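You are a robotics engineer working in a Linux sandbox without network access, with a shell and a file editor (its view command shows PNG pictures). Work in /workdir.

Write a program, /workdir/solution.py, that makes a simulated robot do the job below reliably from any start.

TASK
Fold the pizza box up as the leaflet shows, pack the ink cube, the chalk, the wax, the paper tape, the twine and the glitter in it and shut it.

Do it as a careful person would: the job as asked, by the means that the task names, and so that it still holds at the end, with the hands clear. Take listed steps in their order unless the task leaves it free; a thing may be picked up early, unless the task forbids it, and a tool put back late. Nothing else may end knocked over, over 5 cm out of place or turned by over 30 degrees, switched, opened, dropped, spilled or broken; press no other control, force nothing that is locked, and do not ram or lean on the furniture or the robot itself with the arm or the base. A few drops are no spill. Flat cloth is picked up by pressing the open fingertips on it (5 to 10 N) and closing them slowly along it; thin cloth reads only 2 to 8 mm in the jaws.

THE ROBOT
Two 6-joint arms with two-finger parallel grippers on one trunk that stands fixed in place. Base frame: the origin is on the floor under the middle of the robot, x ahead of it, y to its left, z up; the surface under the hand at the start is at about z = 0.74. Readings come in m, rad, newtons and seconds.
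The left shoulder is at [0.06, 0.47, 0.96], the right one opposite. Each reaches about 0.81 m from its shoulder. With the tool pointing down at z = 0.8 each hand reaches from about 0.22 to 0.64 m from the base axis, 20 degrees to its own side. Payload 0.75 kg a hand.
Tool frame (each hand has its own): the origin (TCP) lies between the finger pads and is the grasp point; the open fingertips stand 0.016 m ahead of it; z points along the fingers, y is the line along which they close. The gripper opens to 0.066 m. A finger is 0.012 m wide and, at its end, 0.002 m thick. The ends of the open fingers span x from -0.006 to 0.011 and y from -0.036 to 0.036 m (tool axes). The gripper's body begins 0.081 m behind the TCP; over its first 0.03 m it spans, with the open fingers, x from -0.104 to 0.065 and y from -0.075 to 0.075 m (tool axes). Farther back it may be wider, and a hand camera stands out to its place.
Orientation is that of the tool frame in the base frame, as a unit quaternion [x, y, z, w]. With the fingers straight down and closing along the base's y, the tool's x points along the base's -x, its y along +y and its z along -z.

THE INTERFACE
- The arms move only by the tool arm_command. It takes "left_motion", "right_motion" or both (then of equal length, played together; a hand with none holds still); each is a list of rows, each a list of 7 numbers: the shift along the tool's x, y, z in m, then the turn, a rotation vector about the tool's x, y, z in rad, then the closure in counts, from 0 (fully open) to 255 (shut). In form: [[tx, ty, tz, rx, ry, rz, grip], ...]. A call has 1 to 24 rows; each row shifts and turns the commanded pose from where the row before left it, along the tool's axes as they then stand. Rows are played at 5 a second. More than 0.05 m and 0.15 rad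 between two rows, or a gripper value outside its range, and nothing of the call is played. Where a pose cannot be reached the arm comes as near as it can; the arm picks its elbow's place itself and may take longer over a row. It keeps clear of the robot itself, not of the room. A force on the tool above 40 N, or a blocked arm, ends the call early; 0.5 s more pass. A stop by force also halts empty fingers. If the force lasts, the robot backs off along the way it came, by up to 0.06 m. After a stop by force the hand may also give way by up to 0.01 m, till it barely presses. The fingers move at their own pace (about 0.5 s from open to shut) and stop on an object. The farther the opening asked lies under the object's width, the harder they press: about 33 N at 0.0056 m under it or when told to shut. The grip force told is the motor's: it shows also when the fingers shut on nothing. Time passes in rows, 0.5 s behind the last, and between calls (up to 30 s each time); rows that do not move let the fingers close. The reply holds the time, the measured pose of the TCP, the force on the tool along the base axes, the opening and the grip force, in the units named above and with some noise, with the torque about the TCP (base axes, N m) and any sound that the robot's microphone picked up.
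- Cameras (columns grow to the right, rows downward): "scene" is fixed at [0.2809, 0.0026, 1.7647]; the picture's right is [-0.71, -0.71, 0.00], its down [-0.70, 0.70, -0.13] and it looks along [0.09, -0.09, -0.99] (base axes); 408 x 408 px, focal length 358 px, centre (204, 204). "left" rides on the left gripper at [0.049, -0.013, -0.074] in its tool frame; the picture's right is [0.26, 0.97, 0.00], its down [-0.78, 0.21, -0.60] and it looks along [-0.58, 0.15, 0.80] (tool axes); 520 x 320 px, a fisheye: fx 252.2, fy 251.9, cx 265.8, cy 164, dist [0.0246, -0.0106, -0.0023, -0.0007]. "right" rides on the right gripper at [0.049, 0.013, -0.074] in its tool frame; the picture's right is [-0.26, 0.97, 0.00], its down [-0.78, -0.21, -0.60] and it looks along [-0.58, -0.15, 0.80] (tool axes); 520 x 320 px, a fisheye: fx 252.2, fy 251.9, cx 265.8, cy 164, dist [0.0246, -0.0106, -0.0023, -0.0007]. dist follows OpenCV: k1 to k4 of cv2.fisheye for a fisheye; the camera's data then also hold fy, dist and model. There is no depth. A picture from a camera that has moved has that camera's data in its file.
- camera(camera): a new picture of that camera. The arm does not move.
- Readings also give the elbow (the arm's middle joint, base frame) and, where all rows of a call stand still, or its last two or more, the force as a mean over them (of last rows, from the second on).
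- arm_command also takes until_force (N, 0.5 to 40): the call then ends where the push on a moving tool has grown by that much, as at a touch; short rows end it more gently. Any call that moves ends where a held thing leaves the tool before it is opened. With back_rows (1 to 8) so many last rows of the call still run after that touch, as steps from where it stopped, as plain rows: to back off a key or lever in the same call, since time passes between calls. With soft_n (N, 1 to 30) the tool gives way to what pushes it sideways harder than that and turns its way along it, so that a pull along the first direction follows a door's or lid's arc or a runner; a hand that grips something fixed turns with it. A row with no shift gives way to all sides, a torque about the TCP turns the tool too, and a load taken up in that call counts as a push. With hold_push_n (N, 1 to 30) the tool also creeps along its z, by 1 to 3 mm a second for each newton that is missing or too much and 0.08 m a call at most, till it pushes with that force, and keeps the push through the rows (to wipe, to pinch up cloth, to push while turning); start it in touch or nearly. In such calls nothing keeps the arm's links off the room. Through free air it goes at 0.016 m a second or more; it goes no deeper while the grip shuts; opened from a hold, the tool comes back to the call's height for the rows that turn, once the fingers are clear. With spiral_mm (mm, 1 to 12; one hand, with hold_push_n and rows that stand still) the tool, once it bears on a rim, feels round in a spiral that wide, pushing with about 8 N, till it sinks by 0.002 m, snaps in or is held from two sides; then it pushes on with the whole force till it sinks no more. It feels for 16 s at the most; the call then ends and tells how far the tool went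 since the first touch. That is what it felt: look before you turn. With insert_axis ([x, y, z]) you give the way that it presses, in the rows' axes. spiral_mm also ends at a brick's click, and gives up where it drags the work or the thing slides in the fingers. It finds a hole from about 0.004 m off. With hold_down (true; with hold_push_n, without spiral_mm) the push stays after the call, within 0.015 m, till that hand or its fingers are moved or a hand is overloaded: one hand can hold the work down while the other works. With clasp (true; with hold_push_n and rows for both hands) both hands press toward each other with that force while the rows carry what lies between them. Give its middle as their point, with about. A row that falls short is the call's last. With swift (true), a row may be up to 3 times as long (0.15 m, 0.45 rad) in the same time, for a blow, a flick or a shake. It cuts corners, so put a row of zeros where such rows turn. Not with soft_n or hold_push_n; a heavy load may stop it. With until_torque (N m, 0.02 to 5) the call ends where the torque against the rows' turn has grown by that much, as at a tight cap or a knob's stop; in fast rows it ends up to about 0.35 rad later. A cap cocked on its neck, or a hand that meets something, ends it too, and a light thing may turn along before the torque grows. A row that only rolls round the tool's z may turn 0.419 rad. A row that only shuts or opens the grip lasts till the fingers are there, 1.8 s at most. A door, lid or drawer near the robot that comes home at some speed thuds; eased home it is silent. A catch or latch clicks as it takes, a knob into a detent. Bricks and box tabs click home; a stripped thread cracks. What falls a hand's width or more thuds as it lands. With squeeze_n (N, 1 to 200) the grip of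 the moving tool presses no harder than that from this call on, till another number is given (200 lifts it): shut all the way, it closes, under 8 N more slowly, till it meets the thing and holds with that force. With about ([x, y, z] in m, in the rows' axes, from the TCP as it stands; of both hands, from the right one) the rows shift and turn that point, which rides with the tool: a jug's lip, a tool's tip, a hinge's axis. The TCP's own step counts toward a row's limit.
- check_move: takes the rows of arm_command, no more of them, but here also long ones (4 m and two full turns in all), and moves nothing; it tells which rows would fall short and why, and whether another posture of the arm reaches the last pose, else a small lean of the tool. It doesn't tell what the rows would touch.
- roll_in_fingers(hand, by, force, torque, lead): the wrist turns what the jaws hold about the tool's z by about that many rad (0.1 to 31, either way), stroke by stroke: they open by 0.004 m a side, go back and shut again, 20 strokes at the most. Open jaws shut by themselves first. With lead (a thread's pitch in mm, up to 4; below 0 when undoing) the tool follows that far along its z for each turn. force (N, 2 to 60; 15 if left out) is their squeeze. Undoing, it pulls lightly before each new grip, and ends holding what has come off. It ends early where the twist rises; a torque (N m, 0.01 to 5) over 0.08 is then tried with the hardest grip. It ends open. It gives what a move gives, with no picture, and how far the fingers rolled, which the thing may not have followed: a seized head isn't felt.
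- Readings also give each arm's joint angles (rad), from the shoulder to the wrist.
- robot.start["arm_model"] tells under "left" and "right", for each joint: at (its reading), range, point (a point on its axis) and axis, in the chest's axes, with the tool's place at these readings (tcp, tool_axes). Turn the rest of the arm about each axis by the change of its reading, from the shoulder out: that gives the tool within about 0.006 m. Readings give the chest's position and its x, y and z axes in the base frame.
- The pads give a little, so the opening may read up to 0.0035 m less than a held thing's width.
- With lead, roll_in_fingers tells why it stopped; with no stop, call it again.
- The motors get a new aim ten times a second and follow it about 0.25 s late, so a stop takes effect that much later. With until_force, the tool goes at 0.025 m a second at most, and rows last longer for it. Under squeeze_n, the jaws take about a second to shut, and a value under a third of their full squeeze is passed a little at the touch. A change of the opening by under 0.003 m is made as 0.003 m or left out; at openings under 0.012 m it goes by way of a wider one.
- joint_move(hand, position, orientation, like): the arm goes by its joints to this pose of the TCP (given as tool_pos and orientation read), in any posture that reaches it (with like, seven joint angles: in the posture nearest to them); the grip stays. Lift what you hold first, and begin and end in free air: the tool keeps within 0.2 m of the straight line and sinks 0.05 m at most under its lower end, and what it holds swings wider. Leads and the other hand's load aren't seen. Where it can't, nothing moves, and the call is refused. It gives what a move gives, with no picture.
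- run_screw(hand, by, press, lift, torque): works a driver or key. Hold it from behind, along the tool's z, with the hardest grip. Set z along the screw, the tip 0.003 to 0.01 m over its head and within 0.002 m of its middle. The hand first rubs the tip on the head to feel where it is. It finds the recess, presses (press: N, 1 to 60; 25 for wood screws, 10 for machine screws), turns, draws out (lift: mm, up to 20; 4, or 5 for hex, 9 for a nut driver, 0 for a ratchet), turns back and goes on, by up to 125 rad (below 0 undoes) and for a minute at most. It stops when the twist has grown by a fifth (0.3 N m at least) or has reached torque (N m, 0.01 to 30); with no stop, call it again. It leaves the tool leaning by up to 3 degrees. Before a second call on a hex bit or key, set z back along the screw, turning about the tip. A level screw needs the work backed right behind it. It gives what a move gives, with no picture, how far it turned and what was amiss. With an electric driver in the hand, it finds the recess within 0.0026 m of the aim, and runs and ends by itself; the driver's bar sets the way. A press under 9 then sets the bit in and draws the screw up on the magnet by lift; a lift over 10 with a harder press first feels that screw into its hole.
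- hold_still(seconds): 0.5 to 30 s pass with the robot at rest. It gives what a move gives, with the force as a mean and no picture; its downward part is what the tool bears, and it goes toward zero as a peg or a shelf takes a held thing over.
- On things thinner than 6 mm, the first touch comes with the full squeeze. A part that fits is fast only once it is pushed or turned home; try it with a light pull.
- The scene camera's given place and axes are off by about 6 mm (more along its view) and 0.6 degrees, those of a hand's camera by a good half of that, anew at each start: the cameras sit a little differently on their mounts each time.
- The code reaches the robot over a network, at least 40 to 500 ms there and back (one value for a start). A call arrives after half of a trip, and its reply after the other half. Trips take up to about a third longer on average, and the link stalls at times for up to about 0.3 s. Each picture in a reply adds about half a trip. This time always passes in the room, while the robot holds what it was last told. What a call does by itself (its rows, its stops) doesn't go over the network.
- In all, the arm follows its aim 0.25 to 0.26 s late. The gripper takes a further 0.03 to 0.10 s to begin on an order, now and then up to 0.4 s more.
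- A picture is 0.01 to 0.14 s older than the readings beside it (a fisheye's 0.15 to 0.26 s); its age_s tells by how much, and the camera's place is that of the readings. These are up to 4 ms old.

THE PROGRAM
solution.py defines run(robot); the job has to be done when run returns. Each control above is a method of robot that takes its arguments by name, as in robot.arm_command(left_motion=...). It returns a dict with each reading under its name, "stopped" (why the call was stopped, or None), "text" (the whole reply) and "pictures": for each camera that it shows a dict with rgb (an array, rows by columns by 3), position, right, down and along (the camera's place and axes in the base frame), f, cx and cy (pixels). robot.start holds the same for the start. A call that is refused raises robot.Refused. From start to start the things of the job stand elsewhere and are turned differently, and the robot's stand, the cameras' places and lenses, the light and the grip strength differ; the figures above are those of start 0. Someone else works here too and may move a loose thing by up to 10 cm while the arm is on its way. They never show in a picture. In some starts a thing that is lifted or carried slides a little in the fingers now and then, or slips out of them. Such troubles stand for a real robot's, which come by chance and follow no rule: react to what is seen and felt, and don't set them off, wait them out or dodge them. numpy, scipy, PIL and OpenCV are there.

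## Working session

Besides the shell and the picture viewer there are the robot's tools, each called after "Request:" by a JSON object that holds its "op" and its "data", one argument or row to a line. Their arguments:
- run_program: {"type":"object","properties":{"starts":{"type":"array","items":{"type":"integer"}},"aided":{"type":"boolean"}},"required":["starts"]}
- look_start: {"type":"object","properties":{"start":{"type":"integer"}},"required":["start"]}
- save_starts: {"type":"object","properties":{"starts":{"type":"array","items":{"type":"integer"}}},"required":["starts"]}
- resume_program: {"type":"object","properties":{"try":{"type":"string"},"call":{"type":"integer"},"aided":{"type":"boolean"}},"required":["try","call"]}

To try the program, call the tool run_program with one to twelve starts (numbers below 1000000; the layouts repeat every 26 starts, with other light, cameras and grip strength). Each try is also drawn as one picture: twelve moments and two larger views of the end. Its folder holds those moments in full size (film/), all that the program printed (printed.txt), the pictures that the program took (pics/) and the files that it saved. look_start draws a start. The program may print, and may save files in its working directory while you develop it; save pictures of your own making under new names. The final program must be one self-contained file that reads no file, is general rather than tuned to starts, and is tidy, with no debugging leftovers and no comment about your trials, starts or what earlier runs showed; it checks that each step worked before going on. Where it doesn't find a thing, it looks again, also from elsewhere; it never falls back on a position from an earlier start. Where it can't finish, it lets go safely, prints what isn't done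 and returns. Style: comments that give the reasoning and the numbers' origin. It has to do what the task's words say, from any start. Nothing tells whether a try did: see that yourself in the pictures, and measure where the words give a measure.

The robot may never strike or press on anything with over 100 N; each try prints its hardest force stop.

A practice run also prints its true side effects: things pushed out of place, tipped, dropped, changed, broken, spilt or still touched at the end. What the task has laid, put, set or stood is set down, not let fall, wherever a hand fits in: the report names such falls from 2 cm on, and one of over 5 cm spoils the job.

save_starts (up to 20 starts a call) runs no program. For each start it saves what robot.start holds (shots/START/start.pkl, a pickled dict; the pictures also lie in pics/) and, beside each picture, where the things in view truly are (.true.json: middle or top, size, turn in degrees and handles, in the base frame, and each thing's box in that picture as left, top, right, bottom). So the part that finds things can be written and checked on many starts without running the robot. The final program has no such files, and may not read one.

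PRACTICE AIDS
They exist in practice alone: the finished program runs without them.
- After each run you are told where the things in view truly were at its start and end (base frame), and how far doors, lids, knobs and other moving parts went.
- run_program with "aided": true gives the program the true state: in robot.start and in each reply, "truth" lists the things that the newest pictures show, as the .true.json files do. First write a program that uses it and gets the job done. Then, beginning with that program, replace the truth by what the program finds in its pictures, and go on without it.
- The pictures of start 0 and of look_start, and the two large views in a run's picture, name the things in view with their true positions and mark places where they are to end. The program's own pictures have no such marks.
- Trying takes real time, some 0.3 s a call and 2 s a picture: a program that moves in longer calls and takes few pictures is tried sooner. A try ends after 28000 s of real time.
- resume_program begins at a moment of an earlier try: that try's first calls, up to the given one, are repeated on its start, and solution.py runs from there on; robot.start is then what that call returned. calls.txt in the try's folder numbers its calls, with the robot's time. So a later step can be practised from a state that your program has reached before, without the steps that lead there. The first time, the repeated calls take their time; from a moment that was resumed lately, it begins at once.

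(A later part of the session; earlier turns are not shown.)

```bash
cd /workdir; cat src/70_job.py
```

```text
# ---------------------------------------------------------------- looking and getting about

class Workshop:
    """What the robot knows of the table, how it finds that out, and how the hands get about."""

    def __init__(self, robot):
        self.hands = Hands(robot)
        self.arms = list(self.hands.arms.values())
        self.estimate = Estimate(self.hands.arms)
        self.boards, self.leaflet = [], None
        self.casts = {"left": [], "right": [], "scene": []}
        self.loose, self.stowed = {}, {}                 # sightings of things: on the table, and in the box's own frame
        self.holder, self.pressure = None, HOLD          # the arm that presses the box down, and what it is told (N)

    @property
    def box(self):
        return self.estimate.box()

    def clutter(self, but=None):
        """All that stands beside the box and in it."""
        boards = [line_of(corners[i], corners[i - 1], 0.005) for corners in self.boards for i in range(4)]
        things = [seen.foot + share * top_rim(thing)[0] @ about(UP, seen.yaw).T + UP * thing.height * MM
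                  for thing, seen in self.things.items() if thing is not but for share in (1, 0.5)]
        leaflet = []
        if self.leaflet:                 # it leans back by a quarter of its height or more, and is 0.3 m high
            foot = line_of(*self.leaflet, 0.012)
            leaflet = [foot + h * (UP + 0.25 * toward(bearing(foot[-1] - foot[0]) - 90)) for h in np.arange(0, 0.3, 0.012)]
        return [Obstacle(np.vstack(parts), *room) for parts, room in
                ((boards, (0.005, -0.002)), (things, (0.008, 0.0)), (leaflet, (0.016, 0.005))) if parts]

    def obstacles(self, box, without=(), but=None):
        return self.clutter(but) + [Obstacle(box.standing([name for name in NAMES if name not in without]), 0.008)]

    def home(self, arm):
        """Over its own shoulder's side of the table, where it hides nothing from the scene camera."""
        return Aim(np.array([0.28, arm.side * 0.5, 0.95]), attitude(0, 0, 0), OPEN)

    def travel(self, arm, end, more=()):
        """Bring a hand through free air to an aim, clear of the box, the other arm and any more obstacles."""
        if not arm.in_step:
            with suppress(self.hands.robot.Refused):
                self.hands.jump(arm, arm.now)
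        other, start = self.hands.other(arm), arm.goal
        wide_berth = [obstacle.allowing(start) for obstacle in (
            *self.obstacles(self.box), arm_obstacle(other, [other.goal]), *more, Obstacle(self.box.standing(), 0.03))]

        def crossing(height, by_home):
            stops = [raised(a, max(0, TABLE_Z + height - a.p[2])) for a in (start, end)]
            stops[1:1] = [self.home(arm)] * by_home
            return stops[:1] + [aim for a, b in zip(stops, stops[1:]) for aim in swing(arm, a, b._replace(width=end.width))]

        def cost(way, limit):
            total = max(crowding(arm, line(a, b, 0.02), wide_berth[:-1], limit) for a, b in ((start, way[0]), (way[-1], end)))
            return total + crowding(arm, through(way, 0.012), wide_berth, limit - total)

        found = cheapest([(height / 2 + 0.3 * by_home, crossing(height, by_home))
                          for height in (0, 0.08, 0.13, 0.18, 0.23) for by_home in (0, 1)], cost, 1, 2 * NO_ROOM)
        if not found:
            raise Failed(f"no free way for the {arm.name} hand")
        way = found[0][1]
        with suppress(FellShort):
            self.hands.follow({arm: line(start, way[0]) + way[1:] + line(way[-1], end)}, rest=1)
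        if not arm.in_step or np.linalg.norm(arm.now.p - end.p) > 0.01:
            self.hands.jump(arm, end)
        self.estimate.drift(arm)

    def park(self, arm):
        if np.linalg.norm(arm.goal.p - self.home(arm).p) > 0.05:
            self.travel(arm, self.home(arm))

    def turn_to(self, arm, target, distance=0.1, roll=0, doubts=()):
        """Bring a hand's camera to where it shows the target beyond the open fingertips. The box may be in any of the
        states `doubts`."""
        card = Obstacle(np.vstack([self.box.bent(state).standing(carried_by(next(iter(state))) if state else NAMES) for state in ({}, *doubts)]), 0.03, 0.012)
        away, options = bearing(target - arm.chain.shoulder), []
        for lean, swerve, turned, more in product((10, 25, 40), (0, -30, 30), range(-180, 180, 45), (0, 0.04, 0.08)):
            R = attitude(away + swerve, lean, away + swerve + turned)
            aim = Aim(target - R @ [-0.25, 0, 1] * (distance + more), R, OPEN)
            options.append((abs(wrap(swerve + turned - roll)) / 200 + lean / 300 + abs(swerve) / 300 + 5 * more, [aim]))
        self.park(self.hands.other(arm))
        _, aims = roomiest(arm, options, self.clutter() + [card])
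        if aims is None:
            raise Failed(f"the {arm.name} hand finds no place to look from")
        self.travel(arm, aims[0], [card] if doubts else [])

    def shoot(self, camera):
        """A picture, from a hand only while that stands still, and its colours."""
        picture = self.hands.picture(camera)
        colours = Colours(picture, self.casts[camera])
        if camera != "scene" and self.hands.arms[camera].opening > OPEN - 0.001:
            self.estimate.see_fingers(camera, picture, colours)
        return picture, colours

    def look(self, arm, sought=(), reach=30):
        """Refine the belief by a hand's picture, and tell whether the box was made out in it. `sought` lists the
        states to try for creases that may lie far from the belief."""
        estimate, (picture, colours) = self.estimate, self.shoot(arm.name)
        before = estimate.mean.copy(), estimate.cov.copy()
        loose = [name for state in sought[:1] for crease in state for name in carried_by(crease)]

        def misfits(box):
            """From above, a lid that stands open has much the outline of a shut one; its label tells them apart."""
            return lid_misfits(view, box, colours) if sought and "lid" in sought[0] else 0

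        mean, cov, view, share = estimate.fit(arm.name, picture, colours, reach, [name for name in NAMES if name not in loose])
        if sought:
            box = estimate.box(mean)
            estimate.expect(max(sought, key=lambda state: edge_score(view, box.bent(state), colours, NAMES) - 3 * misfits(box.bent(state))), 3)
            mean, cov, view, share = estimate.fit(arm.name, picture, colours, reach)
        box = estimate.box(mean)
        made_out = share > 0.5 and misfits(box) < 10 and (not sought or edge_score(view, box, colours, loose) >= 6)
        estimate.believe(*((mean, cov) if made_out else before))
        return made_out

    def nearest_arm(self, point):
        return min(self.arms, key=lambda arm: np.linalg.norm(point - arm.chain.shoulder))

    def measure(self, sought, arm=None):
        """Find the angles of some creases: by a hand that is over them, else from other places."""
        if arm and self.look(arm, sought):
            return
        self.withdraw()
        self.survey(sought)
        self.estimate.loosen(0.003, 1)                   # from above, a wrong angle passes for a shift of the box
        first = next(iter(sought[0]))
        for roll in (0, 70, -70):
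            middle = self.box.on(first, RINGS[first].mean(0))
            self.turn_to(self.nearest_arm(middle), middle, 0.08, roll, some(sought, 12))
            if self.look(self.nearest_arm(middle), sought):
                return
        raise Failed(f"the {first} is not to be made out")

    def watch(self, turns_tried=range(-24, 25, 4), sought=()):
        """Find the box in a picture from the scene camera, as it is believed or in one of some states. Tells whether it
        is no longer where it was believed."""
        estimate, (picture, colours) = self.estimate, self.shoot("scene")
        view = estimate.view("scene", picture)
        found = [(*find_box(view, colours, self.box.bent(state), turns_tried), state) for state in ({}, *sought)]
        move, score, still, _, state = max(found, key=lambda find: find[3] - 50 * bool(find[4]))
        estimate.expect(state, 6)
        moved = score > still + 0.1 and score > 0.3
        if moved:
            estimate.loosen(0.02, 6, move)
            estimate.believe(*estimate.fit("scene", picture, colours, 5)[:2])
        return moved

    def survey(self, sought=()):
        """With both hands out of the way, find all that is on the table."""
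        for arm in self.arms:
            self.park(arm)
        self.watch(range(-60, 61, 3), some(sought, 5))
        estimate, (picture, colours) = self.estimate, self.shoot("scene")
        estimate.unsettle(sought[0] if sought else [], 10)
        mean, cov, view, share = estimate.fit("scene", picture, colours, 5)
        if share < 0.4:
            raise Failed("the box is not to be seen")
        estimate.believe(mean, cov)
        self.boards = find_boards(view, colours)
        self.leaflet = find_leaflet(view, colours, box_outlines(self.box) + self.boards) or self.leaflet
        for thing in THINGS:
            if thing not in self.stowed:
                places = [(corners.mean(0), 0.14) for corners in self.boards]
                seen = max((find_thing(view, colours, thing, *place) for place in places), key=lambda s: s.score, default=None)
                if seen is None or seen.score < 0.3:
                    seen = find_thing(view, colours, thing, np.array([0.42, 0, TABLE_Z]), 0.5)
                self.loose[thing] = seen

    @property
    def things(self):
        """Where each thing is believed to be. Those in the box move with it."""
        box = self.box
        return {**self.loose, **{thing: seen._replace(foot=box.at(*seen.foot), yaw=seen.yaw + box.yaw) for thing, seen in self.stowed.items()}}

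    def note(self, thing, seen):
        box = self.box
        self.stowed.pop(thing, None)
        self.loose[thing] = seen
        if depth_in("floor", box.local(seen.foot)) > 0:
            self.stowed[thing] = seen._replace(foot=box.local(seen.foot), yaw=seen.yaw - box.yaw)

    def packed(self, thing):
        """Whether a thing was last seen on the box's floor, clear of where the flap (x) and the wings (y) will go."""
        seen = self.things[thing]
        rim = self.box.local(seen.foot + top_rim(thing)[0] @ about(UP, seen.yaw).T)
        return seen.score > 0 and -52 < rim[:, 0].min() and rim[:, 0].max() < 64 and np.abs(rim[:, 1]).max() < 78

    def calibrate(self):
        """Learn each arm's errors from views of the flat blank, nearer and nearer and with the wrist turned."""
        for arm in self.arms:
            for x, distance, roll in ((30, 0.2, 0), (60, 0.14, 80), (-20, 0.11, -80), (20, 0.09, 0)):
                self.turn_to(arm, self.box.at(x, 50 * arm.side, 0), distance, roll)
                self.look(arm, reach=45)

    # -- holding the box down

    def hold(self, arm, aims):
        """Press the box down with the shut fingertips; the aims were made for the box as it is believed now."""
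        box = self.box
        self.travel(arm, aims[0])
        self.look(arm)
        self.holder, self.pressure = arm, HOLD
        self.press(arm, box.carry(aims, self.box)[-1])

    def press(self, arm, aim):
        """Come down on something and push as the aim asks, counting from where the fingers truly meet it."""
        near, way = line(arm.goal, raised(aim, 0.006)), unit(aim.push)
        self.hands.follow({arm: near + line(near[-1], aim._replace(push=None), 0.003) + [aim._replace(push=f * way) for f in (3, 6)]})
        arm.set_out(arm.now)
        self.hands.follow({arm: [staying(push) for push in np.linspace(8 * way, aim.push, 4)[1:]]})

    def braced(self, arm, aims):
        """Both hands' parts when one pushes on the box. The one that holds it down keeps its pressure up, and pushes
        back in the direction in which its turret is soft; the table's friction bears the rest."""
        holder, hardest = self.holder, max((np.linalg.norm(aim.push) for aim in aims if aim.push is not None), default=0)
        wanted = np.clip(hardest + 10, HOLD - 4, HOLD)
        self.pressure = np.clip(self.pressure + 0.5 * (wanted - holder.force[2]), HOLD - 10, HOLD + 8)
        soft = unit(np.cross(UP, holder.goal.p - holder.chain.shoulder))
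        backs = [0 if aim.push is None else -0.65 * aim.push @ soft for aim in aims]
        return {arm: aims, holder: [staying(back * soft - self.pressure * UP) for back in backs]}

    def push(self, arm, aims):
        self.hands.follow(self.braced(arm, aims))
        if self.holder.force[2] < 10:                    # the robot has let both hands go slack without a word
            self.hands.start_anew()
            raise Failed("the hands have lost their hold")

    def let_go(self):
        arm, self.holder = self.holder, None
        if arm:
            lifted = raised(arm.goal, 0.008)
            self.hands.follow({arm: [raised(arm.goal, 0.003), lifted] + line(lifted, backed(arm.goal, 0.06))})

    def withdraw(self):
        """After a mishap: ease all pushes, let go of any card and lift both hands straight out, over all that may stand."""
        self.holder, top = None, TABLE_Z + (0.19 if self.box.angles["back"] > 20 else 0.1)
        for arm in self.arms:
            with suppress(Failed, self.hands.robot.Refused):
                here = arm.now._replace(width=min(OPEN, arm.opening + 0.012) if arm.opening > 0.001 else 0.0)
                if here.p[2] < top:
                    out = raised(backed(here, 0.02), 0.04)
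                    self.hands.follow({arm: [here]}, rest=3, squeeze_n=200)
                    self.hands.move(arm, out, step=0.01)
                    self.hands.move(arm, raised(out, max(0, top - out.p[2])))
        self.estimate.loosen(0.01, 5)
        self.estimate.unsettle(self.estimate.bent(), 4)


# ---------------------------------------------------------------- planning

Plan = namedtuple("Plan", "total stroke helps box")
# The slides that are weighed: along x and y, and the turn in degrees.
SLIDES = np.array(list(product(np.arange(-8, 9) * 0.015, np.arange(-7, 8) * 0.015, range(-56, 57, 8))))
Slide = namedtuple("Slide", "move bow")


def slide_way(slide, count):
    """So many moves along a slide. Turning, the blank needs more depth than at either end, so the way may bow
    toward the robot."""
    shares = np.linspace(0, 1, count)
    return np.outer(shares, slide.move) - np.outer(np.sin(np.pi * shares), [slide.bow, 0, 0])


def off_centre(y):
    """What it costs the packing when the box is not midway between the arms."""
    return 60 * np.maximum(0, np.abs(y) - 0.01)


def slid(points, box, moves):
    """Points that ride with the box, after each of these moves."""
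    return (points - box.origin) @ turns(UP, np.radians(-moves[:, 2])) + (box.origin + moves * [1, 1, 0])[:, None]


def corners_of(points):
    """The points that span the others as seen from above."""
    return points[cv2.convexHull(np.float32(points[:, :2]), returnPoints=False)[:, 0]]


def strain(arm, options, box, moves):
    """For each move of the box, the rough cost of an arm's best option (price, aims): by its reach and the base plate."""
    best = np.full(len(moves), np.inf)
    for price, aims in options:
        wrists = slid(np.array([aim.p + aim.R @ arm.chain.wrist_in_tool for aim in aims]), box, moves)
        room = arm.chain.span - np.linalg.norm(wrists - arm.chain.shoulder, axis=-1).max(1)
        points = np.vstack([hand_points(aim) for aim in aims])
        gap = slid(corners_of(points[points[:, 2] < PLATE_Z + 0.01]), box, moves)[..., 0].min(1) - PLATE_X
        pushes = [slid(np.array([aim.p, aim.p + aim.push]), box, moves) for aim in aims if aim.push is not None]
        lag = np.max([arm.chain.lag(ends[:, 0], ends[:, 1] - ends[:, 0]) for ends in pushes], 0, initial=0)
        best = np.minimum(best, price + tight(room / 0.03) + tight(gap / 0.02) + overtaxed(lag))
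    return best


class Planner(Workshop):
    """Picks the stroke for each step, and slides the box to where both hands have room for it."""

    def __init__(self, robot):
        super().__init__(robot)
        self.tried = Counter()                           # how often each manner of stroke has been begun

    def plan(self, box, strokes):
        """The stroke, with the other hand's part in it, that leaves the most room with the box in this pose."""
        best, still = Plan(NO_ROOM, None, None, box), self.obstacles(box, strokes[0].touches)
        # Card may lie under the base plate's overhang, but it cannot rise there.
        overhung = tight((strokes[0].card(box)[:, 0].min() - PLATE_X) / 0.015)
        good = [pair for arm in self.arms for pair in cheapest([(s.price + overhung, s) for s in strokes if s.arm is arm],
                                                               lambda s, limit: crowding(arm, s.outline(box), still, limit), 3)]
        for total, stroke in sorted(good, key=lambda pair: pair[0]):
            other, helps = self.hands.other(stroke.arm), []
            for options, card, working in stroke.helps(box, other) if total < best.total else []:
                obstacles = [arm_obstacle(stroke.arm, working), Obstacle(card, 0.008), *stroke.hazards(box), *still[:-1]]
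                more, aims = roomiest(other, options, obstacles, best.total - total)
                total, helps = total + more, helps + [aims]
            if total < best.total:
                best = Plan(total, stroke, helps, box)
        return best

    def gaps(self, box, moves):
        """For each move, the room (m) between the box and all beside it. Flat card can pass 4 cm under the base plate."""
        others = np.vstack([obstacle.points for obstacle in self.clutter()])
        others = others[(others[:, 2] < TABLE_Z + 0.03) & (np.abs(box.local(others)[:, :2]) > [69, 86]).any(1)][::2]
        seen_from_box = np.float32((others - box.origin - moves[:, None] * [1, 1, 0]) @ turns(UP, np.radians(moves[:, 2])) + box.origin)
        gaps = [slid(corners_of(points), box, moves)[..., 0].min(1) - PLATE_X + under
                for points, under in ((np.vstack(box_outlines(box)), 0.04), (box.standing(), -0.01)) if len(points)]
        for names in (carried_by("lid"), set(NAMES) - set(carried_by("lid"))):
            points = np.vstack([box.on(name, RINGS[name]) for name in names])
            points = np.float32(points[points[:, 2] < TABLE_Z + 0.04, :2])
            if len(points) > 20:
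                hull = cv2.approxPolyDP(cv2.convexHull(points), 0.001, True)[:, 0]
                normals = np.float32([unit([b[1] - a[1], a[0] - b[0]]) for a, b in zip(hull, np.roll(hull, -1, 0))])
                gaps.append((seen_from_box[..., :2] @ normals.T - (normals * hull).sum(1)).max(-1).min(-1))
        return np.min(gaps, 0)

    def grip_for(self, box, slide):
        """The cost, the arm and the aim for pinching a side wall and sliding the box by it."""
        best, lid = (NO_ROOM, None, None), Obstacle(box.standing(carried_by("back")), 0.008)
        for arm in self.arms:
            if box.angles["side" + arm.mark] > 65:
                options = []
                for price, aim in side_grips(box, arm):
                    way = [box.carry([aim], box.slid(move))[0] for move in slide_way(slide, 4)]
                    options.append((price + lid.price(hand_gap(aim, lid.points)), [raised(aim, 0.05), *way, raised(way[-1], 0.05)]))
                total, aims = roomiest(arm, options, self.clutter(), best[0])
                best = (total, arm, aims[1]) if aims else best
        return best

    def better_place(self, strokes, now, centred):
        """The slide after which a step costs least, if that is under what it costs now."""
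        box = self.box

        def guess(moves):
            least = np.inf
            for arm in {stroke.arm for stroke in strokes}:
                own, other = [s for s in strokes if s.arm is arm], self.hands.other(arm)
                helps = min(own, key=lambda s: s.price).helps(box, other)
                least = np.minimum(least, strain(arm, [(s.price, s.outline(box)) for s in own], box, moves)
                                   + sum(strain(other, options[::max(1, len(options) // 40) | 1], box, moves) for options, _, _ in helps))
            return least + centred * off_centre(box.origin[1] + moves[:, 1])

        return self.best_slide(guess, lambda move: self.plan(box.slid(move), strokes).total
                               + centred * off_centre(box.origin[1] + move[1]), now)

    def best_slide(self, guess, cost, now):
        """The slide with the least cost(move), if that is under the cost now. guess(moves) ranks many moves roughly."""
        box = self.box
        gaps, least = self.gaps(box, SLIDES), min(0.003, self.gaps(box, np.zeros((1, 3)))[0] - 0.002)
        moves, gaps = SLIDES[gaps > least], gaps[gaps > least]
        # Square and midway between the arms, the box is more likely to suit the steps after this one, too.
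        rough = (guess(moves) + 0.5 * tight((gaps - least) / (0.016 - least)) + np.abs(box.origin[1] + moves[:, 1])
                 + np.abs(box.yaw + moves[:, 2]) / 150 + 0.3 * np.linalg.norm(moves[:, :2], axis=1))
        best, tried = (now, None), []
        for move in moves[np.argsort(rough)[:300]]:
            if len(tried) >= (3 if best[0] < 1.5 else 10):
                break
            if any((np.abs(move - old) < [0.02, 0.02, 10]).all() for old in tried):
                continue
            slides = (Slide(move, bow) for bow in (0, 0.015, 0.03, 0.045))
            slide = next((slide for slide in slides if self.gaps(box, slide_way(slide, 12)).min() > least), None)
            if slide:
                tried.append(move)
                effort = 0.3 + 0.3 * self.grip_for(box, slide)[0]
                if effort < 1.2:
                    total = cost(move) + effort
                    best = (total, slide) if total < best[0] else best
        return best[1]

    def slide(self, slide):
        """Take the box by a side wall and slide it over the table."""
        hands, planned = self.hands, self.box
        _, arm, grip = self.grip_for(planned, slide)
        self.park(hands.other(arm))
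        self.arrive(arm, raised(grip._replace(width=OPEN), 0.05))
        box, end = self.box, planned.slid(slide.move)
        grip, = planned.carry([grip], box)
        move = np.array([*(end.origin - box.origin)[:2], end.yaw - box.yaw])
        hands.move(arm, grip, step=0.015)
        hands.follow({arm: [grip._replace(width=0.0)]}, rest=4, squeeze_n=15)
        if arm.opening < 0.0005:
            raise Failed("the fingers missed the side wall")
        way = slide_way(slide._replace(move=move), 6 + int(max((np.linalg.norm(move[:2]) + slide.bow) / 0.01, abs(move[2]) / 3)))
        hands.follow({arm: [box.carry([grip._replace(width=0.0)], box.slid(step))[0] for step in way]})
        self.estimate.loosen(0.005, 3, move)
        hands.follow({arm: [arm.goal._replace(width=0.03)]}, rest=2, squeeze_n=200)
        hands.move(arm, raised(arm.goal._replace(width=OPEN), 0.05), rest=1)
        self.look(arm)

    def arrive(self, arm, aim):
        """Go to where a hand starts work on the box, and make sure that the box is still there."""
        self.travel(arm, aim)
        if self.watch():
            raise Failed("the box has been moved")
        if not self.look(arm):
            raise Failed(f"the {arm.name} hand does not make out the box")

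    def arrange(self, strokes, centred=False):
        """The plan for a step, with the box slid to a better place if the room is scant here."""
        for stroke in strokes:                           # what has failed is best tried in another way
            stroke.price += 0.3 * self.tried[stroke.manner]
        plan = self.plan(self.box, strokes)
        for enough in (1.4, 2.0):
            cost = plan.total + centred * off_centre(self.box.origin[1])
            slide = self.better_place(strokes, cost, centred) if cost > enough else None
            if slide is None:
                break
            self.slide(slide)
            plan = self.plan(self.box, strokes)
        if plan.stroke is None:
            raise NoRoom("the hands have no room for it")
        return plan

    def get_ready(self, strokes):
        """Plan a step, hold the box down and bring the working hand over its start."""
        self.let_go()
        plan = self.arrange(strokes)
        arm = plan.stroke.arm
        self.tried[plan.stroke.manner] += 1
        self.park(arm)
        self.hold(self.hands.other(arm), plan.box.carry(plan.helps[0], self.box))
        self.arrive(arm, plan.stroke.outline(self.box)[0])
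        return plan
```

```bash
cd /workdir; cat src/90_run.py; cat ex/t2.py; cat par.sh; cat mk.sh; cat t36.py; ls runs/094_start41 runs/094_start41/film
```

```text
# ---------------------------------------------------------------- the job

# What is to be done, how, the test of whether it is, and the creases to look for again after a mishap.
Step = namedtuple("Step", "what act done sought")


class Job(Packer):

    TRIES = 6

    def bent_to(self, least):
        return lambda: all(self.box.angles[name] >= degrees for name, degrees in least.items())

    def flap_step(self, what, name, arms, stations, wanted, least):
        return Step(f"fold the {what} up", partial(self.fold_flap, name, arms, stations, wanted),
                    self.bent_to({name: least}), states({name: range(0, 130, 3)}))

    def ear_step(self, ear, arm):
        name, side = ear + arm.mark, "side" + arm.mark
        return Step(f"fold the {arm.name} {ear} in", partial(self.fold_ear, name, arm),
                    self.bent_to({name: 75, side: 72}), states({name: range(-12, 110, 8), side: range(60, 91, 6)}))

    def steps(self, arms):
        """The leaflet's steps, with the packing before the last; of each pair that of the first arm comes first."""
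        anywhere, rolled = (0, -25, 25, -50, 50), self.bent_to({"front": 80, "top": 70, "inner": 70})
        return (
            [self.flap_step(arm.name + " side", "side" + arm.mark, [arm], anywhere, 84, 75) for arm in arms]
            + [self.ear_step(ear, arm) for arm in arms for ear in ("front ear", "back ear")]
            + [Step("raise the front wall", self.raise_front, self.bent_to({"front": 30}), RAISED),
               Step("roll the front wall over and lock it", self.roll_front, lambda: self.clicked() and rolled(), ROLLED + UNROLLED)]
            # A wing that leans outward would land on the side wall. The flap is to press against the front wall.
            + [self.flap_step(arm.name + " wing", "wing" + arm.mark, [arm], (184, 164, 204), 95, 88) for arm in arms]
            + [self.flap_step("lid's flap", "flap", self.arms, anywhere, 64, 55),
               Step("raise the back wall", self.raise_back, self.bent_to({"back": 30}), OPENED),
               Step("make room for the lid", self.make_room, None, OPENED)]
            + [Step(f"pack the {thing.name}", partial(self.pack, thing), partial(self.packed, thing), OPENED) for thing in THINGS]
            + [Step("see that all is in the box", self.take_stock, None, OPENED),
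               Step("shut the lid", self.shut_lid, self.is_shut, SHUT + UNSHUT)])

    def get_bearings(self):
        for arm in self.arms:
            self.hands.jump(arm, self.home(arm))
        self.survey()
        self.calibrate()
        self.survey()

    def carry_out(self, step):
        """Do a step till it is seen to be done; after each mishap, with the hands withdrawn, look at everything anew."""
        for count in range(self.TRIES):
            try:
                if count and step.sought:
                    self.measure(step.sought)
                elif count:
                    self.withdraw()
                    self.survey()
                if not (step.done and step.done()):
                    step.act()
                if not step.done or step.done():
                    return True
                print(f"{step.what}: not as it should be yet")
            except (Failed, self.hands.robot.Refused) as why:
                print(f"{step.what}: {why}")
        return False

    def do(self):
        """Gives the steps that are not done."""
        if not self.carry_out(Step("find the box and the things", self.get_bearings, None, None)):
            return self.steps(self.arms)
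        # The side that is folded second has the first in the way of the holding hand, so the easier one comes first.
        steps = self.steps(sorted(self.arms, key=lambda arm: self.plan(self.box, FlapStroke.options([arm], "side" + arm.mark, 147, (0,))).total))
        while steps and self.carry_out(steps[0]):
            steps.pop(0)
        return steps


def run(robot):
    job = Job(robot)
    left = job.do()
    job.withdraw()
    for arm in job.arms:
        with suppress(Failed, robot.Refused):
            job.park(arm)
    print("Not done: " + "; ".join(step.what for step in left) if left else "The box is folded, packed and shut.")


def run(robot):
    import json
    P = json.load(open("/workdir/ex/par.json"))
    d = "/workdir/runs/" + P["run"]
    job = resume_job(robot, f"{d}/at{P['at']:04d}.pkl")
    H, E = job.hands, job.estimate
    job.__dict__.setdefault("limp", False)
    if P.get("cam"):
        cam, pic, known, truth, mean, cov = pickle.load(open(f"{d}/cam{P['cam']:04d}.pkl", "rb"))
        E.believe(mean, cov)
        H.take(robot.start)
        job.holder = None
        for arm in job.arms:
            arm.restart(arm.q); arm.width = OPEN if arm.opening > 0.03 else 0.0
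    exec(P.get("code", ""))
    job.TRIES = P.get("tries", 2)
    go_on(job, P["first"], P.get("last"))
#!/bin/bash
# usage: par.sh run at cam first last code tries
python3 - "$@" <<'P'
import sys,json
a=sys.argv[1:]+['']*7
json.dump(dict(run=a[0],at=int(a[1]),cam=int(a[2]),first=a[3],last=a[4] or None,code=a[5],tries=int(a[6] or 2)),open('/workdir/ex/par.json','w'))
P
./mk.sh ex/t2.py
#!/bin/bash
# usage: mk.sh experiment.py  -> solution.py
cd /workdir; cat src/[0-9]*.py src/dbg.py "$@" > solution.py; python3 -m py_compile solution.py
import re,glob,sys
def ang(l):
    l=l.split('|')[-1]
    return '/'.join((re.search(r'\b'+k+r'=(-?\d+)',l) or [0,'0'])[1] for k in ('front','top','inner'))
for p in sys.argv[1:]:
  for f in sorted(glob.glob(f'runs/{p}/log.txt')):
    out=[];on=False
    for l in open(f):
        if l.startswith('==') : on='front wall' in l; 
        if not on: continue
        if ' plan front' in l: out.append('\n     '+' '.join(l.split()[3:4]+l.split()[5:8]))
        if ' lifted ' in l: out.append('L'+l.split()[2]+('!' if 'LOST' in l else '')+':'+ang(l))
        if ' raise_front ' in l: out.append(ang(l))
        if ' roll_front ' in l and l.count('lag')==2: out.append(ang(l))
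        if 'PRINT' in l: out.append('<'+l.split(':',1)[1].strip()[:18]+'>')
        if 'click' in l: out.append('CLICK')
    print(f.split('/')[1],' '.join(out))
runs/094_start41:
at0186.pkl
calls.txt
cam0191.pkl
cam0192.pkl
cam0198.pkl
cam0201.pkl
cam0205.pkl
cam0206.pkl
cam0223.pkl
cam0235.pkl
film
film.png
log.txt
pics
printed.txt
solution.py

runs/094_start41/film:
00_0s.png
01_38s.png
02_76s.png
03_100s.png
04_128s.png
05_169s.png
06_204s.png
07_257s.png
08_321s.png
09_400s.png
10_475s.png
11_537s.png
```

```bash
cd /workdir; python3 t36.py '093_*' '092_*' | cut -c1-600
```

```text
093_start26 
     left st=15 sw=15 flip=1 L28:0/16/0 24/42/11 10/22/0 92/40/6 50/22/0 50/22/0 
     left st=55 sw=5 flip=1 75/26/3 92/42/9 92/56/11 92/57/29 92/47/56 91/48/78 89/50/88 88/54/95 CLICK
093_start27 
     right st=-15 sw=-15 flip=-1 L27!:0/25/0 35/45/6 17/26/0 92/47/4 51/26/0 51/26/0 
     right st=-55 sw=-25 flip=1 76/30/2 91/50/8 91/60/12 91/70/17 91/63/44 87/92/48 88/94/51 88/96/55 CLICK
093_start28 
     left st=0 sw=30 flip=1 L17!:0/11/3 18/43/16 6/22/6 91/40/10 50/22/6 50/22/6 
     left st=55 sw=15 flip=1 76/26/6 91/41/13 91/54/15 91/70/16 91/80/24 90/98/27 90/98/37 90/98/45 CLICK
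093_start29 
     left st=0 sw=0 flip=1 L30:5/0/0 24/29/15 10/14/0 91/35/8 50/17/0 50/17/0 
     left st=55 sw=5 flip=1 77/21/2 91/42/11 91/56/12 90/70/12 87/95/12 87/98/28 88/98/37 88/98/46 CLICK
093_start31 
     right st=-15 sw=0 flip=1 L29:0/12/0 21/37/13 8/18/0 91/40/7 50/21/0 50/21/0 
     right st=-55 sw=-15 flip=-1 74/26/3 91/43/9 91/58/11 91/69/17 91/63/42 89/84/49 87/89/51 88/93/56 CLICK
093_start33 
     right st=-15 sw=0 flip=1 L31:0/12/0 14/50/13 0/26/0 85/60/8 46/33/0 46/33/0 
     right st=-55 sw=-15 flip=-1 70/39/2 87/54/6 90/63/10 91/77/13 91/77/31 90/98/32 90/98/39 90/98/48 CLICK
093_start35 
     right st=-15 sw=-15 flip=1 L27!:0/9/0 13/49/14 0/26/0 83/56/8 45/30/0 45/30/0 
     left st=55 sw=15 flip=1 70/36/2 88/52/8 91/60/10 91/74/11 90/85/19 89/98/31 89/98/40 88/98/48 CLICK
093_start38 
     right st=-15 sw=0 flip=1 L24!:3/17/0 23/40/10 10/20/0 92/39/6 50/20/0 50/20/0 
     right st=-55 sw=-15 flip=-1 76/24/3 92/43/10 92/56/11 92/62/22 92/52/52 90/57/74 88/60/81 88/61/90 CLICK
093_start41 
     left st=15 sw=30 flip=-1 L32:4/8/0 35/23/11 17/10/0 99/21/5 54/10/0 54/10/0 <the right hand doe> 
     left st=55 sw=15 flip=1 81/12/2 99/27/11 100/43/12 102/50/14 102/52/17 <stopped in row 5 (> 
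     left st=55 sw=15 flip=1 80/32/6 94/41/12 95/49/17 95/50/31 94/43/47 94/40/55 93/31/70 88/33/104 <stopped in row 3 (> 
     left st=45 sw=25 flip=1 69/22/43 65/20/37 81/20/37 62/20/37 59/20/37 59/20/37 59/20/37 59/20/37 <stopped in row 3 (> 
     left st=55 sw=25 flip=-1 70/21/40 79/27/55 82/30/63 85/34/70 91/29/85 88/31/94 88/32/98 88/33/105 <stopped in row 3 (> 
     left st=45 sw=25 flip=1 68/19/47 64/30/58 80/40/60 89/41/61 92/42/62 <stopped in row 4 (> <roll the front wal>
093_start44 
     left st=15 sw=0 flip=1 L34:0/20/0 22/43/9 9/21/0 92/43/6 50/22/0 50/22/0 
     left st=55 sw=15 flip=1 76/26/2 91/45/9 92/61/11 92/62/25 91/54/53 91/58/74 87/64/82 88/64/87 <not as it should b> 
     left st=55 sw=25 flip=-1 52/42/71 50/45/73 47/49/69 43/59/61 <stopped in row 4 (> 
     left st=55 sw=25 flip=-1 33/42/71 56/42/71 85/42/71 89/41/71 89/41/71 90/41/71 91/41/71 65/42/71 53/42/71 47/42/71 46/34/62 <stopped in row 2 (> 
     left st=55 sw=25 flip=-1 49/27/54 49/27/54 65/27/54 88/27/54 91/27/54 91/27/54 90/27/54 91/27/54 88/27/70 92/22/82 88/36/99 88/42/101 88/47/103 CLICK
092_start10 
     left st=15 sw=0 flip=1 L29:3/2/0 16/42/16 4/22/4 87/44/11 47/23/4 47/23/4 
     right st=-45 sw=-25 flip=1 74/27/6 91/46/12 92/58/13 92/65/22 92/57/48 90/77/61 87/84/65 88/86/71 CLICK
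092_start11 
     right st=0 sw=-15 flip=1 L25!:0/8/0 19/45/14 7/23/0 91/43/6 50/24/0 50/24/0 
     right st=-55 sw=-5 flip=-1 76/27/2 91/45/9 91/57/11 92/66/19 91/59/44 89/66/63 87/72/68 87/73/75 CLICK
092_start13 
     right st=-15 sw=0 flip=1 L22!:0/0/0 0/0/0 0/0/0 0/0/0 0/0/0 0/0/0 <not as it should b> 
     right st=0 sw=-15 flip=1 L28:0/9/0 19/41/14 7/21/0 91/37/6 50/21/0 50/21/0 
     right st=-55 sw=-5 flip=-1 72/26/3 91/43/10 91/53/11 92/66/17 91/57/49 89/66/66 87/73/71 87/74/77 CLICK
092_start14 
     right st=0 sw=-30 flip=-1 L29:0/2/0 19/65/9 7/35/0 81/49/4 44/35/0 44/35/0 
     right st=-55 sw=-25 flip=1 67/44/3 82/62/7 84/70/10 90/73/13 90/91/14 90/98/30 90/98/39 89/98/47 CLICK
092_start16 
     left st=15 sw=15 flip=1 L31:0/20/0 34/45/8 16/23/0 83/28/-4 46/23/0 46/23/0 
     left st=55 sw=5 flip=1 72/30/3 91/47/9 91/59/11 91/74/12 91/89/15 90/98/25 91/98/36 91/98/43 <stopped in row 2 (> 
     left st=55 sw=25 flip=-1 52/57/53 52/57/53 66/57/53 88/56/53 91/55/53 91/55/53 91/55/53 91/55/53 74/59/55 79/59/64 81/54/79 86/62/87 87/70/89 CLICK
092_start17 
     right st=-15 sw=0 flip=1 L30:0/10/0 18/40/14 6/21/0 87/47/9 47/25/0 47/25/0 
     right st=-55 sw=-15 flip=-1 70/31/3 91/42/7 91/56/10 91/71/14 91/67/41 90/89/44 88/97/46 88/97/52 CLICK
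092_start18 
     left st=15 sw=0 flip=1 L16!:0/14/3 <its edge slipped o> 
     left st=15 sw=0 flip=-1 L8!:0/16/4 <its edge slipped o> 
     left st=0 sw=15 flip=-1 L6!:0/16/4 <its edge slipped o> 
     left st=15 sw=15 flip=1 L7!:0/18/4 <its edge slipped o> 
     left st=15 sw=-15 flip=1 L6!:0/18/5 <its edge slipped o> 
     left st=0 sw=30 flip=-1 L5!:0/18/5 <its edge slipped o> <raise the front wa>
092_start4 
     right st=0 sw=-15 flip=-1 L27!:0/26/0 44/38/3 21/27/0 91/35/0 50/27/0 50/27/0 
     right st=-55 sw=-15 flip=-1 74/32/2 91/49/7 91/61/12 91/72/17 91/66/45 89/90/46 88/95/48 88/97/53 CLICK
092_start6 
     right st=-15 sw=0 flip=-1 L27!:0/20/0 21/44/9 8/22/0 91/44/7 49/23/0 49/23/0 
     right st=-45 sw=-25 flip=-1 76/27/2 91/44/8 91/57/11 92/67/18 91/58/49 89/75/58 87/85/59 88/87/66 CLICK
092_start8 
     right st=-15 sw=0 flip=1 L20!:0/5/18 19/19/40 7/8/20 91/25/38 50/12/20 50/12/20 
     right st=-55 sw=-5 flip=-1 78/14/22 91/24/38 91/33/44 91/49/46 91/67/46 89/88/46 88/95/48 88/97/53 CLICK
```

```bash
cd /workdir; diff runs/093_start26/solution.py <(cat src/[0-9]*.py src/dbg.py); cat src/50_hands.py; cat src/20_arm.py
```

```text
1381c1381,1382
<     first gives for good. That has to be the wall top's, so the finger keeps low and pushes the edge inward."""
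---
>     first gives for good. That has to be the wall top's, so the finger keeps low and pushes the edge inward; the jaws
>     then take the inner wall and press the front wall back on the table."""
1385a1387
>     NIPPED = 72                                      # degrees between the table and the inner wall in the jaws
1397a1400,1406
>     def nip(self, box, wall, width, down=0.0):
>         """The jaws on the outer half of the inner wall."""
>         crease = Crease(box, "front")
>         tip = Crease(box.bent({"front": wall}), "top").face(self.station, 26, self.NIPPED - wall)
>         R = astride(crease, 90 - self.NIPPED, self.sideways, self.flip)
>         return one_finger(crease, R, width, tip, push=-4 * crease.out - down * UP)
> 
1400c1409,1410
<         return [raised(start, 0.04), start, self.on_edge(box, 5, self.grip(5))] + [self.against(box, *node) for node in self.RAISE[1:]]
---
>         return ([raised(start, 0.04), start, self.on_edge(box, 5, self.grip(5)), self.nip(box, 2, 0.0)]
>                 + [self.against(box, *node) for node in self.RAISE[1:]])
2133,2134c2143
<         arm, angles = stroke.arm, self.box.angles
<         paths = [(stroke.BREAK, (2, 28, 7))] * int(angles["front"] < 15) + [(stroke.RAISE, (42, 32, 20))]
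---
>         hands, arm, angles = self.hands, stroke.arm, self.box.angles
2142,2149c2151,2171
<         for path, rest in paths:
<             ramp = [stroke.against(box, *path[0, :3], path[0, 3] * share) for share in (0, 0.3, 0.6)]
<             over = sum(stages(partial(stroke.against, box), path, 7), [])
<             self.push(arm, line(arm.goal, stroke.against(box, *path[0, :3], off=0.006), 0.006) + ramp + over)
<             self.hands.wait(2)
<             back = [stroke.against(box, *node) for node in np.linspace(path[-1], (*rest, 0), 10)]
<             self.push(arm, back + [stroke.against(box, *rest, off=0.006)])
<         self.hands.move(arm, raised(arm.goal._replace(width=OPEN), 0.05), rest=1)
---
>         against = partial(stroke.against, box)
> 
>         def push_over(path):
>             ramp = [against(*path[0, :3], path[0, 3] * share) for share in (0, 0.3, 0.6)]
>             self.push(arm, line(arm.goal, against(*path[0, :3], off=0.006), 0.006) + ramp + sum(stages(against, path, 7), []))
> 
>         def ease_back(node, rest):
>             hands.wait(2)
>             back = [against(*node) for node in np.linspace(node, (*rest, 0), 10)]
>             self.push(arm, line(arm.goal, back[0], 0.004) + back[1:] + [against(*rest, off=0.006)])
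> 
>         if angles["front"] < 15:
>             push_over(stroke.BREAK)
>             self.push(arm, line(arm.goal, stroke.nip(box, 20, 0.004), 0.004) + [stroke.nip(box, 20, 0.0)] * 3)
>             if arm.opening < 0.0005:
>                 raise Failed("the fingers missed it")
>             self.push(arm, [stroke.nip(box, wall, 0.0, (20 - wall) / 5) for wall in np.linspace(20, 2, 6)])
>             ease_back((2, stroke.NIPPED, 18, 3), (2, 28, 7))
>         push_over(stroke.RAISE)
>         ease_back(stroke.RAISE[-1], (42, 32, 20))
>         hands.move(arm, raised(arm.goal._replace(width=OPEN), 0.05), rest=1)


# ---------------------------------------------------------------- moving

def line(start, end, step=0.03):
    """Aims on the straight way from one aim to another, the last included."""
    rotation = turn_of(end.R @ start.R.T)
    count = int(max(np.linalg.norm(end.p - start.p) / step, np.linalg.norm(rotation) / 0.12)) + 1
    return [Aim(start.p + (end.p - start.p) * s, turn(rotation * s) @ start.R,
                start.width + (end.width - start.width) * s, end.push) for s in np.arange(1, count + 1) / count]


def swing(arm, start, end):
    """Aims on the way that turns each joint evenly from one aim to another."""
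    (a, b), _ = arm.chain.solve(np.array([start.p, end.p]), np.array([start.R, end.R]))
    count = int(np.abs(b - a).max() / 0.11) + 1
    places, axes, _, _ = arm.chain.links(np.linspace(a, b, count + 1)[1:])
    return [Aim(p, R, end.width) for p, R in zip(places, axes)]


def raised(aim, height):
    return Aim(aim.p + UP * height, aim.R, aim.width)


def backed(aim, distance):
    return Aim(aim.p - aim.R[:, 2] * distance, aim.R, aim.width)


def staying(push):
    """The aim of a hand that stays where it is and only changes its push."""
    return Aim(None, None, None, push)


def through(aims, step=0.03):
    """Aims on the straight ways from each of these aims to the next."""
    return [aim for start, end in zip(aims, aims[1:]) for aim in line(start, end, step)]


class Hands:
    """Both arms and the robot that moves them."""

    def __init__(self, robot):
        self.robot = robot
        self.arms = {name: Arm(name, robot.start) for name in ("left", "right")}
        self.left, self.right = self.arms["left"], self.arms["right"]
        self.heard = ""

    def other(self, arm):
        return self.right if arm is self.left else self.left

    def take(self, reply):
        for arm in self.arms.values():
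            arm.read(reply)
        self.heard += reply.get("heard") or ""
        return reply

    def jump(self, arm, aim):
        """Go to an aim in free air by the robot's own planner. This also sets the command to a known pose."""
        arm.restart(arm.solve([aim])[0][0] - arm.offset)
        at, axes, _, _ = arm.chain.links(arm.command, np.zeros(3))
        self.take(self.robot.joint_move(hand=arm.name, position=at.tolist(),
                                        orientation=Rotation.from_matrix(axes).as_quat().tolist(),
                                        like=np.insert(arm.command, 2, 0.0).tolist()))
        arm.in_step = True

    def follow(self, paths, rest=0, **options):
        """Play a list of aims for one or both arms together, one a row, then `rest` rows that stand still."""
        commands = {arm: arm.commands(aims) for arm, aims in paths.items()}
        rows = []
        for i in range(max(map(len, commands.values())) + rest):
            due = {arm: c[min(i, len(c) - 1)] for arm, c in commands.items()}
            sizes = [np.linalg.norm(arm.step(q), axis=1) / [0.045, 0.135] for arm, (q, _) in due.items()]
            for left in range(int(np.max(sizes)) + 1, 0, -1):
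                rows.append({arm: (arm.row(arm.command + (q - arm.command) / left, width), arm.command) for arm, (q, width) in due.items()})
        for i in range(0, len(rows), 24):
            motions = {arm.name + "_motion": [row[arm][0] for row in rows[i:i + 24]] for arm in paths}
            reply = self.take(self.robot.arm_command(**motions, **options))
            if reply["stopped"]:
                self.start_anew()
                raise (Slipped if "left the tool" in reply["stopped"] else Failed)(reply["stopped"].split(";")[0])
            short = re.search(r"(\w+ hand) out of reach.*?row (\d+)", reply["text"])
            if short:                                # that row was the last one played
                for arm, (_, command) in rows[i + int(short[2]) - 1].items():
                    arm.set_out(arm.now)
                    arm.command, arm.in_step = command, False
                raise FellShort(f"the {short[1]} fell short")

    def start_anew(self):
        """After a stop the robot has dropped both commands, and goes on from about where the hands are."""
        for arm in self.arms.values():
            arm.restart(arm.q)

    def rub(self, paths, rest=0, **options):
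        """Play aims along which card may come between the pads and leave them again. The robot takes that for a slip
        and ends the call, so the calls are kept short."""
        count = max(map(len, paths.values()))
        for i in range(0, count, 4):
            with suppress(Slipped):
                self.follow({arm: aims[i:i + 4] for arm, aims in paths.items()}, rest * (i + 4 >= count), **options)

    def move(self, arm, *aims, step=0.03, **options):
        """Go straight from aim to aim."""
        self.follow({arm: through([arm.goal, *aims], step)}, **options)

    def wait(self, seconds):
        self.take(self.robot.hold_still(seconds=seconds))

    def picture(self, camera):
        return self.robot.camera(camera=camera)["pictures"][camera]


# ---------------------------------------------------------------- arms

TIP = np.array([3.5, 0.0, 16.0]) * MM    # middle of the fingertips' edge in the tool frame
OPEN = 0.066
JOINTS = [0, 1, 3, 4, 5, 6]              # the third of the seven readings is a joint that does not exist
# The servo stops short of its aim by its friction and hangs below it by the arm's weight. Both were fitted to steps
# in free air: rad, and rad for each N m of weight, with three masses (kg) at the elbow, the wrist and the gripper.
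MASSES = np.array([0.6, 0.8, 1.0])
FRICTION = np.array([2.4, 2.5, 4.0, 3.4, 4.0, 3.3]) * 1e-3
FRICTION_BY_WEIGHT = np.array([0.0, 1.2, 0.8, 0.0, 0.0, 0.0]) * 1e-3
SAG_BY_WEIGHT = np.array([0.0, 2.1, 1.65, 0.0, 0.0, 0.0]) * 1e-3
STIFFNESS = np.array([74.0, 265.0, 285.0, 51.0, 130.0, 15.0])   # N m/rad, from pushes on the table
LAG = 0.067                              # m; from about 0.075 m behind its command an arm counts as blocked

# Where the middle of the fingertips is to be, the tool's axes, the opening, and the force (N) to push with there.
Aim = namedtuple("Aim", "p R width push", defaults=[None])


class Chain:
    """Kinematics of one arm, from the model that the robot gives: a turret, two links and a ball wrist."""

    def __init__(self, model, chest, chest_axes):
        frame = np.array(chest_axes).T
        self.low, self.high = np.array(model["range"])[JOINTS].T
        self.points = np.array(model["point"])[JOINTS] @ frame.T + chest
        self.axes = np.array([frame @ unit(a) for a in np.array(model["axis"])[JOINTS]])
        self.tcp = frame @ model["tcp"] + chest
        self.tool = frame @ Rotation.from_matrix(np.array(model["tool_axes"]).T).as_matrix()
        self.tcp, self.tool, self.points, self.axes = self.links(-np.array(model["at"])[JOINTS], np.zeros(3))
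        self.shoulder, elbow, wrist = self.points[[1, 2, 4]]
        self.wrist_in_tool = self.tool.T @ (wrist - self.tcp) - TIP
        self.down = -np.sign(self.axes[0, 2]) * self.axes[0]
        self.ahead = np.cross(self.down, self.axes[1])
        # The two links as complex numbers in the arm's plane: real part outward, imaginary part downward.
        plane = self.ahead + 1j * self.down
        self.upper, self.fore = (elbow - self.shoulder) @ plane, (wrist - elbow) @ plane
        self.span = abs(self.upper) + abs(self.fore) - 0.008       # the robot will not stretch the arm fully

    def links(self, q, point=TIP):
        """For joint angles (..., 6): a point of the tool, the tool's axes, and each joint's point and axis."""
        R, t, points, axes = np.broadcast_to(np.eye(3), q.shape[:-1] + (3, 3)), 0.0, [], []
        for i in range(6):
            points.append(R @ self.points[i] + t)
            axes.append(R @ self.axes[i])
            R = R @ turns(self.axes[i], q[..., i])
            t = points[i] - R @ self.points[i]
        tool = R @ self.tool
        return R @ self.tcp + t + tool @ point, tool, np.stack(points, -2), np.stack(axes, -2)

    def jacobian(self, q, point=TIP):
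        p, _, points, axes = self.links(q, point)
        return np.cross(axes, p - points).T

    def give(self, q, push):
        """How far the soft joints yield when the fingertips push with a force, or with as much of it as they may."""
        if push is None:
            return np.zeros(6)
        J = self.jacobian(q)
        most = LAG / np.maximum(0.6, np.linalg.norm(J, axis=0))
        return np.clip(J.T @ push / STIFFNESS, -most, most)

    def lag(self, p, push):
        """How far the turret, by far the softest joint, would let the fingertips at p fall behind under a push."""
        lever = p - self.shoulder
        return np.abs(np.cross(lever, push)[..., 2]) / STIFFNESS[0] * np.maximum(0.6, np.linalg.norm(lever[..., :2], axis=-1))

    def weight(self, q):
        """The torque of the arm's own weight on each joint."""
        p, R, points, axes = self.links(q)
        masses = np.array([points[2], points[4], p - 0.14 * R[:, 2]])
        carried = np.arange(6) < np.array([[2], [4], [6]])
        return -9.8 * MASSES @ (np.cross(axes, masses[:, None] - points)[..., 2] * carried)

    def solve(self, p, R):
        """Joint angles, elbow up and wrist bent down, for poses of the fingertips; and the room (m; 1 rad counts as
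        0.1 m) that is left to the arm's reach, its joint limits and the straight wrist."""
        wrist = p + R @ self.wrist_in_tool - self.shoulder
        ahead, aside = wrist @ self.ahead, wrist @ np.cross(self.axes[0], self.ahead)
        target = np.hypot(ahead, aside) + 1j * (wrist @ self.down)
        a, b = abs(self.upper), abs(self.fore)
        bend = np.arccos(np.clip((abs(target) ** 2 - a * a - b * b) / (2 * a * b), -1, 1))
        q1, q3 = np.arctan2(aside, ahead), bend - np.angle(self.fore / self.upper)
        q2 = np.angle(target / (self.upper + self.fore * np.exp(1j * q3)))
        arm = turns(self.axes[0], q1) @ turns(self.axes[1], q2 + q3)
        basis = np.array([np.cross(self.axes[4], self.axes[3]), self.axes[4], self.axes[3]])
        M = basis @ np.swapaxes(arm, -1, -2) @ R @ self.tool.T @ basis.T
        q = np.stack([q1, q2, q3, np.arctan2(M[..., 1, 2], M[..., 0, 2]), np.arccos(np.clip(M[..., 2, 2], -1, 1)),
                      np.arctan2(M[..., 2, 1], -M[..., 2, 0]) * np.sign(self.axes[5] @ self.axes[3])], -1)
        limits = np.minimum(np.minimum(q - self.low, self.high - q).min(-1) - 0.12, q[..., 4] - 0.2)
        return q, np.minimum(self.span - abs(target), 0.1 * limits)


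class Arm:
    """One arm. Poses are those of the fingertips, as they truly lie."""

    def __init__(self, name, start):
        self.name = name
        self.side, self.mark = (1, "+") if name == "left" else (-1, "-")
        self.chain = Chain(start["arm_model"][name], start["chest position"], start["chest axes"])
        self.offset = np.zeros(6)              # true joint angles minus their readings
        self.width = OPEN
        self.read(start)
        self.restart(self.q)

    def restart(self, q):
        self.wanted = q.copy()                 # the readings that the last aim asks for
        self.way = np.zeros(6)                 # which way each joint last moved
        self.command = self.drive(None)        # joint angles of the pose that the robot was last told
        self.in_step = False                   # whether those are known exactly

    def set_out(self, aim):
        """Take the next aim as a step from this one, so that the friction is made up for in that direction."""
        self.wanted, self.way = self.solve([aim])[0][0] - self.offset, np.zeros(6)

    def drive(self, push):
        """The command that holds the wanted angles against weight and friction and pushes with a force."""
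        weight = self.chain.weight(self.wanted)
        command = self.wanted - SAG_BY_WEIGHT * weight + self.way * (FRICTION + FRICTION_BY_WEIGHT * np.abs(weight))
        return command + self.chain.give(self.wanted, push)

    def read(self, reply):
        q = np.array(reply[self.name + "_joint angles"])[JOINTS]
        # The joint readings are rounded to 1 mrad; the position reading is finer.
        at, J = self.chain.links(q, np.zeros(3))[0], self.chain.jacobian(q, np.zeros(3))
        self.q = q + J.T @ np.linalg.solve(J @ J.T + 0.02 * np.eye(3), reply[self.name + "_tool_pos"] - at)
        self.opening = reply[self.name + "_opening"]
        self.force = np.array(reply[self.name + "_wrist_force"])

    @property
    def now(self):
        return Aim(*self.chain.links(self.q + self.offset)[:2], self.opening)

    @property
    def goal(self):
        return Aim(*self.chain.links(self.wanted + self.offset)[:2], self.width)

    def solve(self, aims):
        """Joint angles for a list of aims and the least room that they leave."""
        q, room = self.chain.solve(np.array([a.p for a in aims]), np.array([a.R for a in aims]))
        flips = len(q) > 1 and np.abs(np.diff(q, axis=0)).max() > 3.0       # a joint would pass its stop
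        return q, -1.0 if flips else room.min()

    def run_on(self, aim):
        """Where the hand gets to if what it pushes against gives way."""
        q = self.solve([aim])[0][0]
        return Aim(*self.chain.links(q + self.chain.give(q, aim.push))[:2], aim.width)

    def commands(self, aims):
        """Joint commands and openings that make the soft joints follow the aims and push as they ask. The fingers
        obey about one row sooner than the arm, so they are told one row later."""
        if aims[0].p is None:                  # stay, and only change the push
            return [(self.drive(aim.push), self.width) for aim in aims]
        postures, room = self.solve(aims)
        if room < -0.007:
            raise Failed(f"the {self.name} hand cannot reach {np.round(aims[-1].p, 3)}")
        there, out = self.wanted, []
        for q, aim in zip(postures, aims):
            self.wanted = q - self.offset
            moves = np.abs(self.wanted - there) > 0.001
            self.way = np.where(moves, np.sign(self.wanted - there), self.way)
            there = np.where(moves, self.wanted, there)
            out.append((self.drive(aim.push), self.width))
            self.width = aim.width
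        return out if out[-1][1] == self.width else out + [(out[-1][0], self.width)]

    def step(self, command):
        """The shift and turn, in the tool's axes, from the last command to this one."""
        p, R, _, _ = self.chain.links(np.array([self.command, command]), np.zeros(3))
        return R[0].T @ (p[1] - p[0]), turn_of(R[0].T @ R[1])

    def row(self, command, width):
        shift, rotation = self.step(command)
        self.command = command
        return [*map(float, shift), *map(float, rotation), int(round(255 * np.clip(1 - width / OPEN, 0, 1)))]
```

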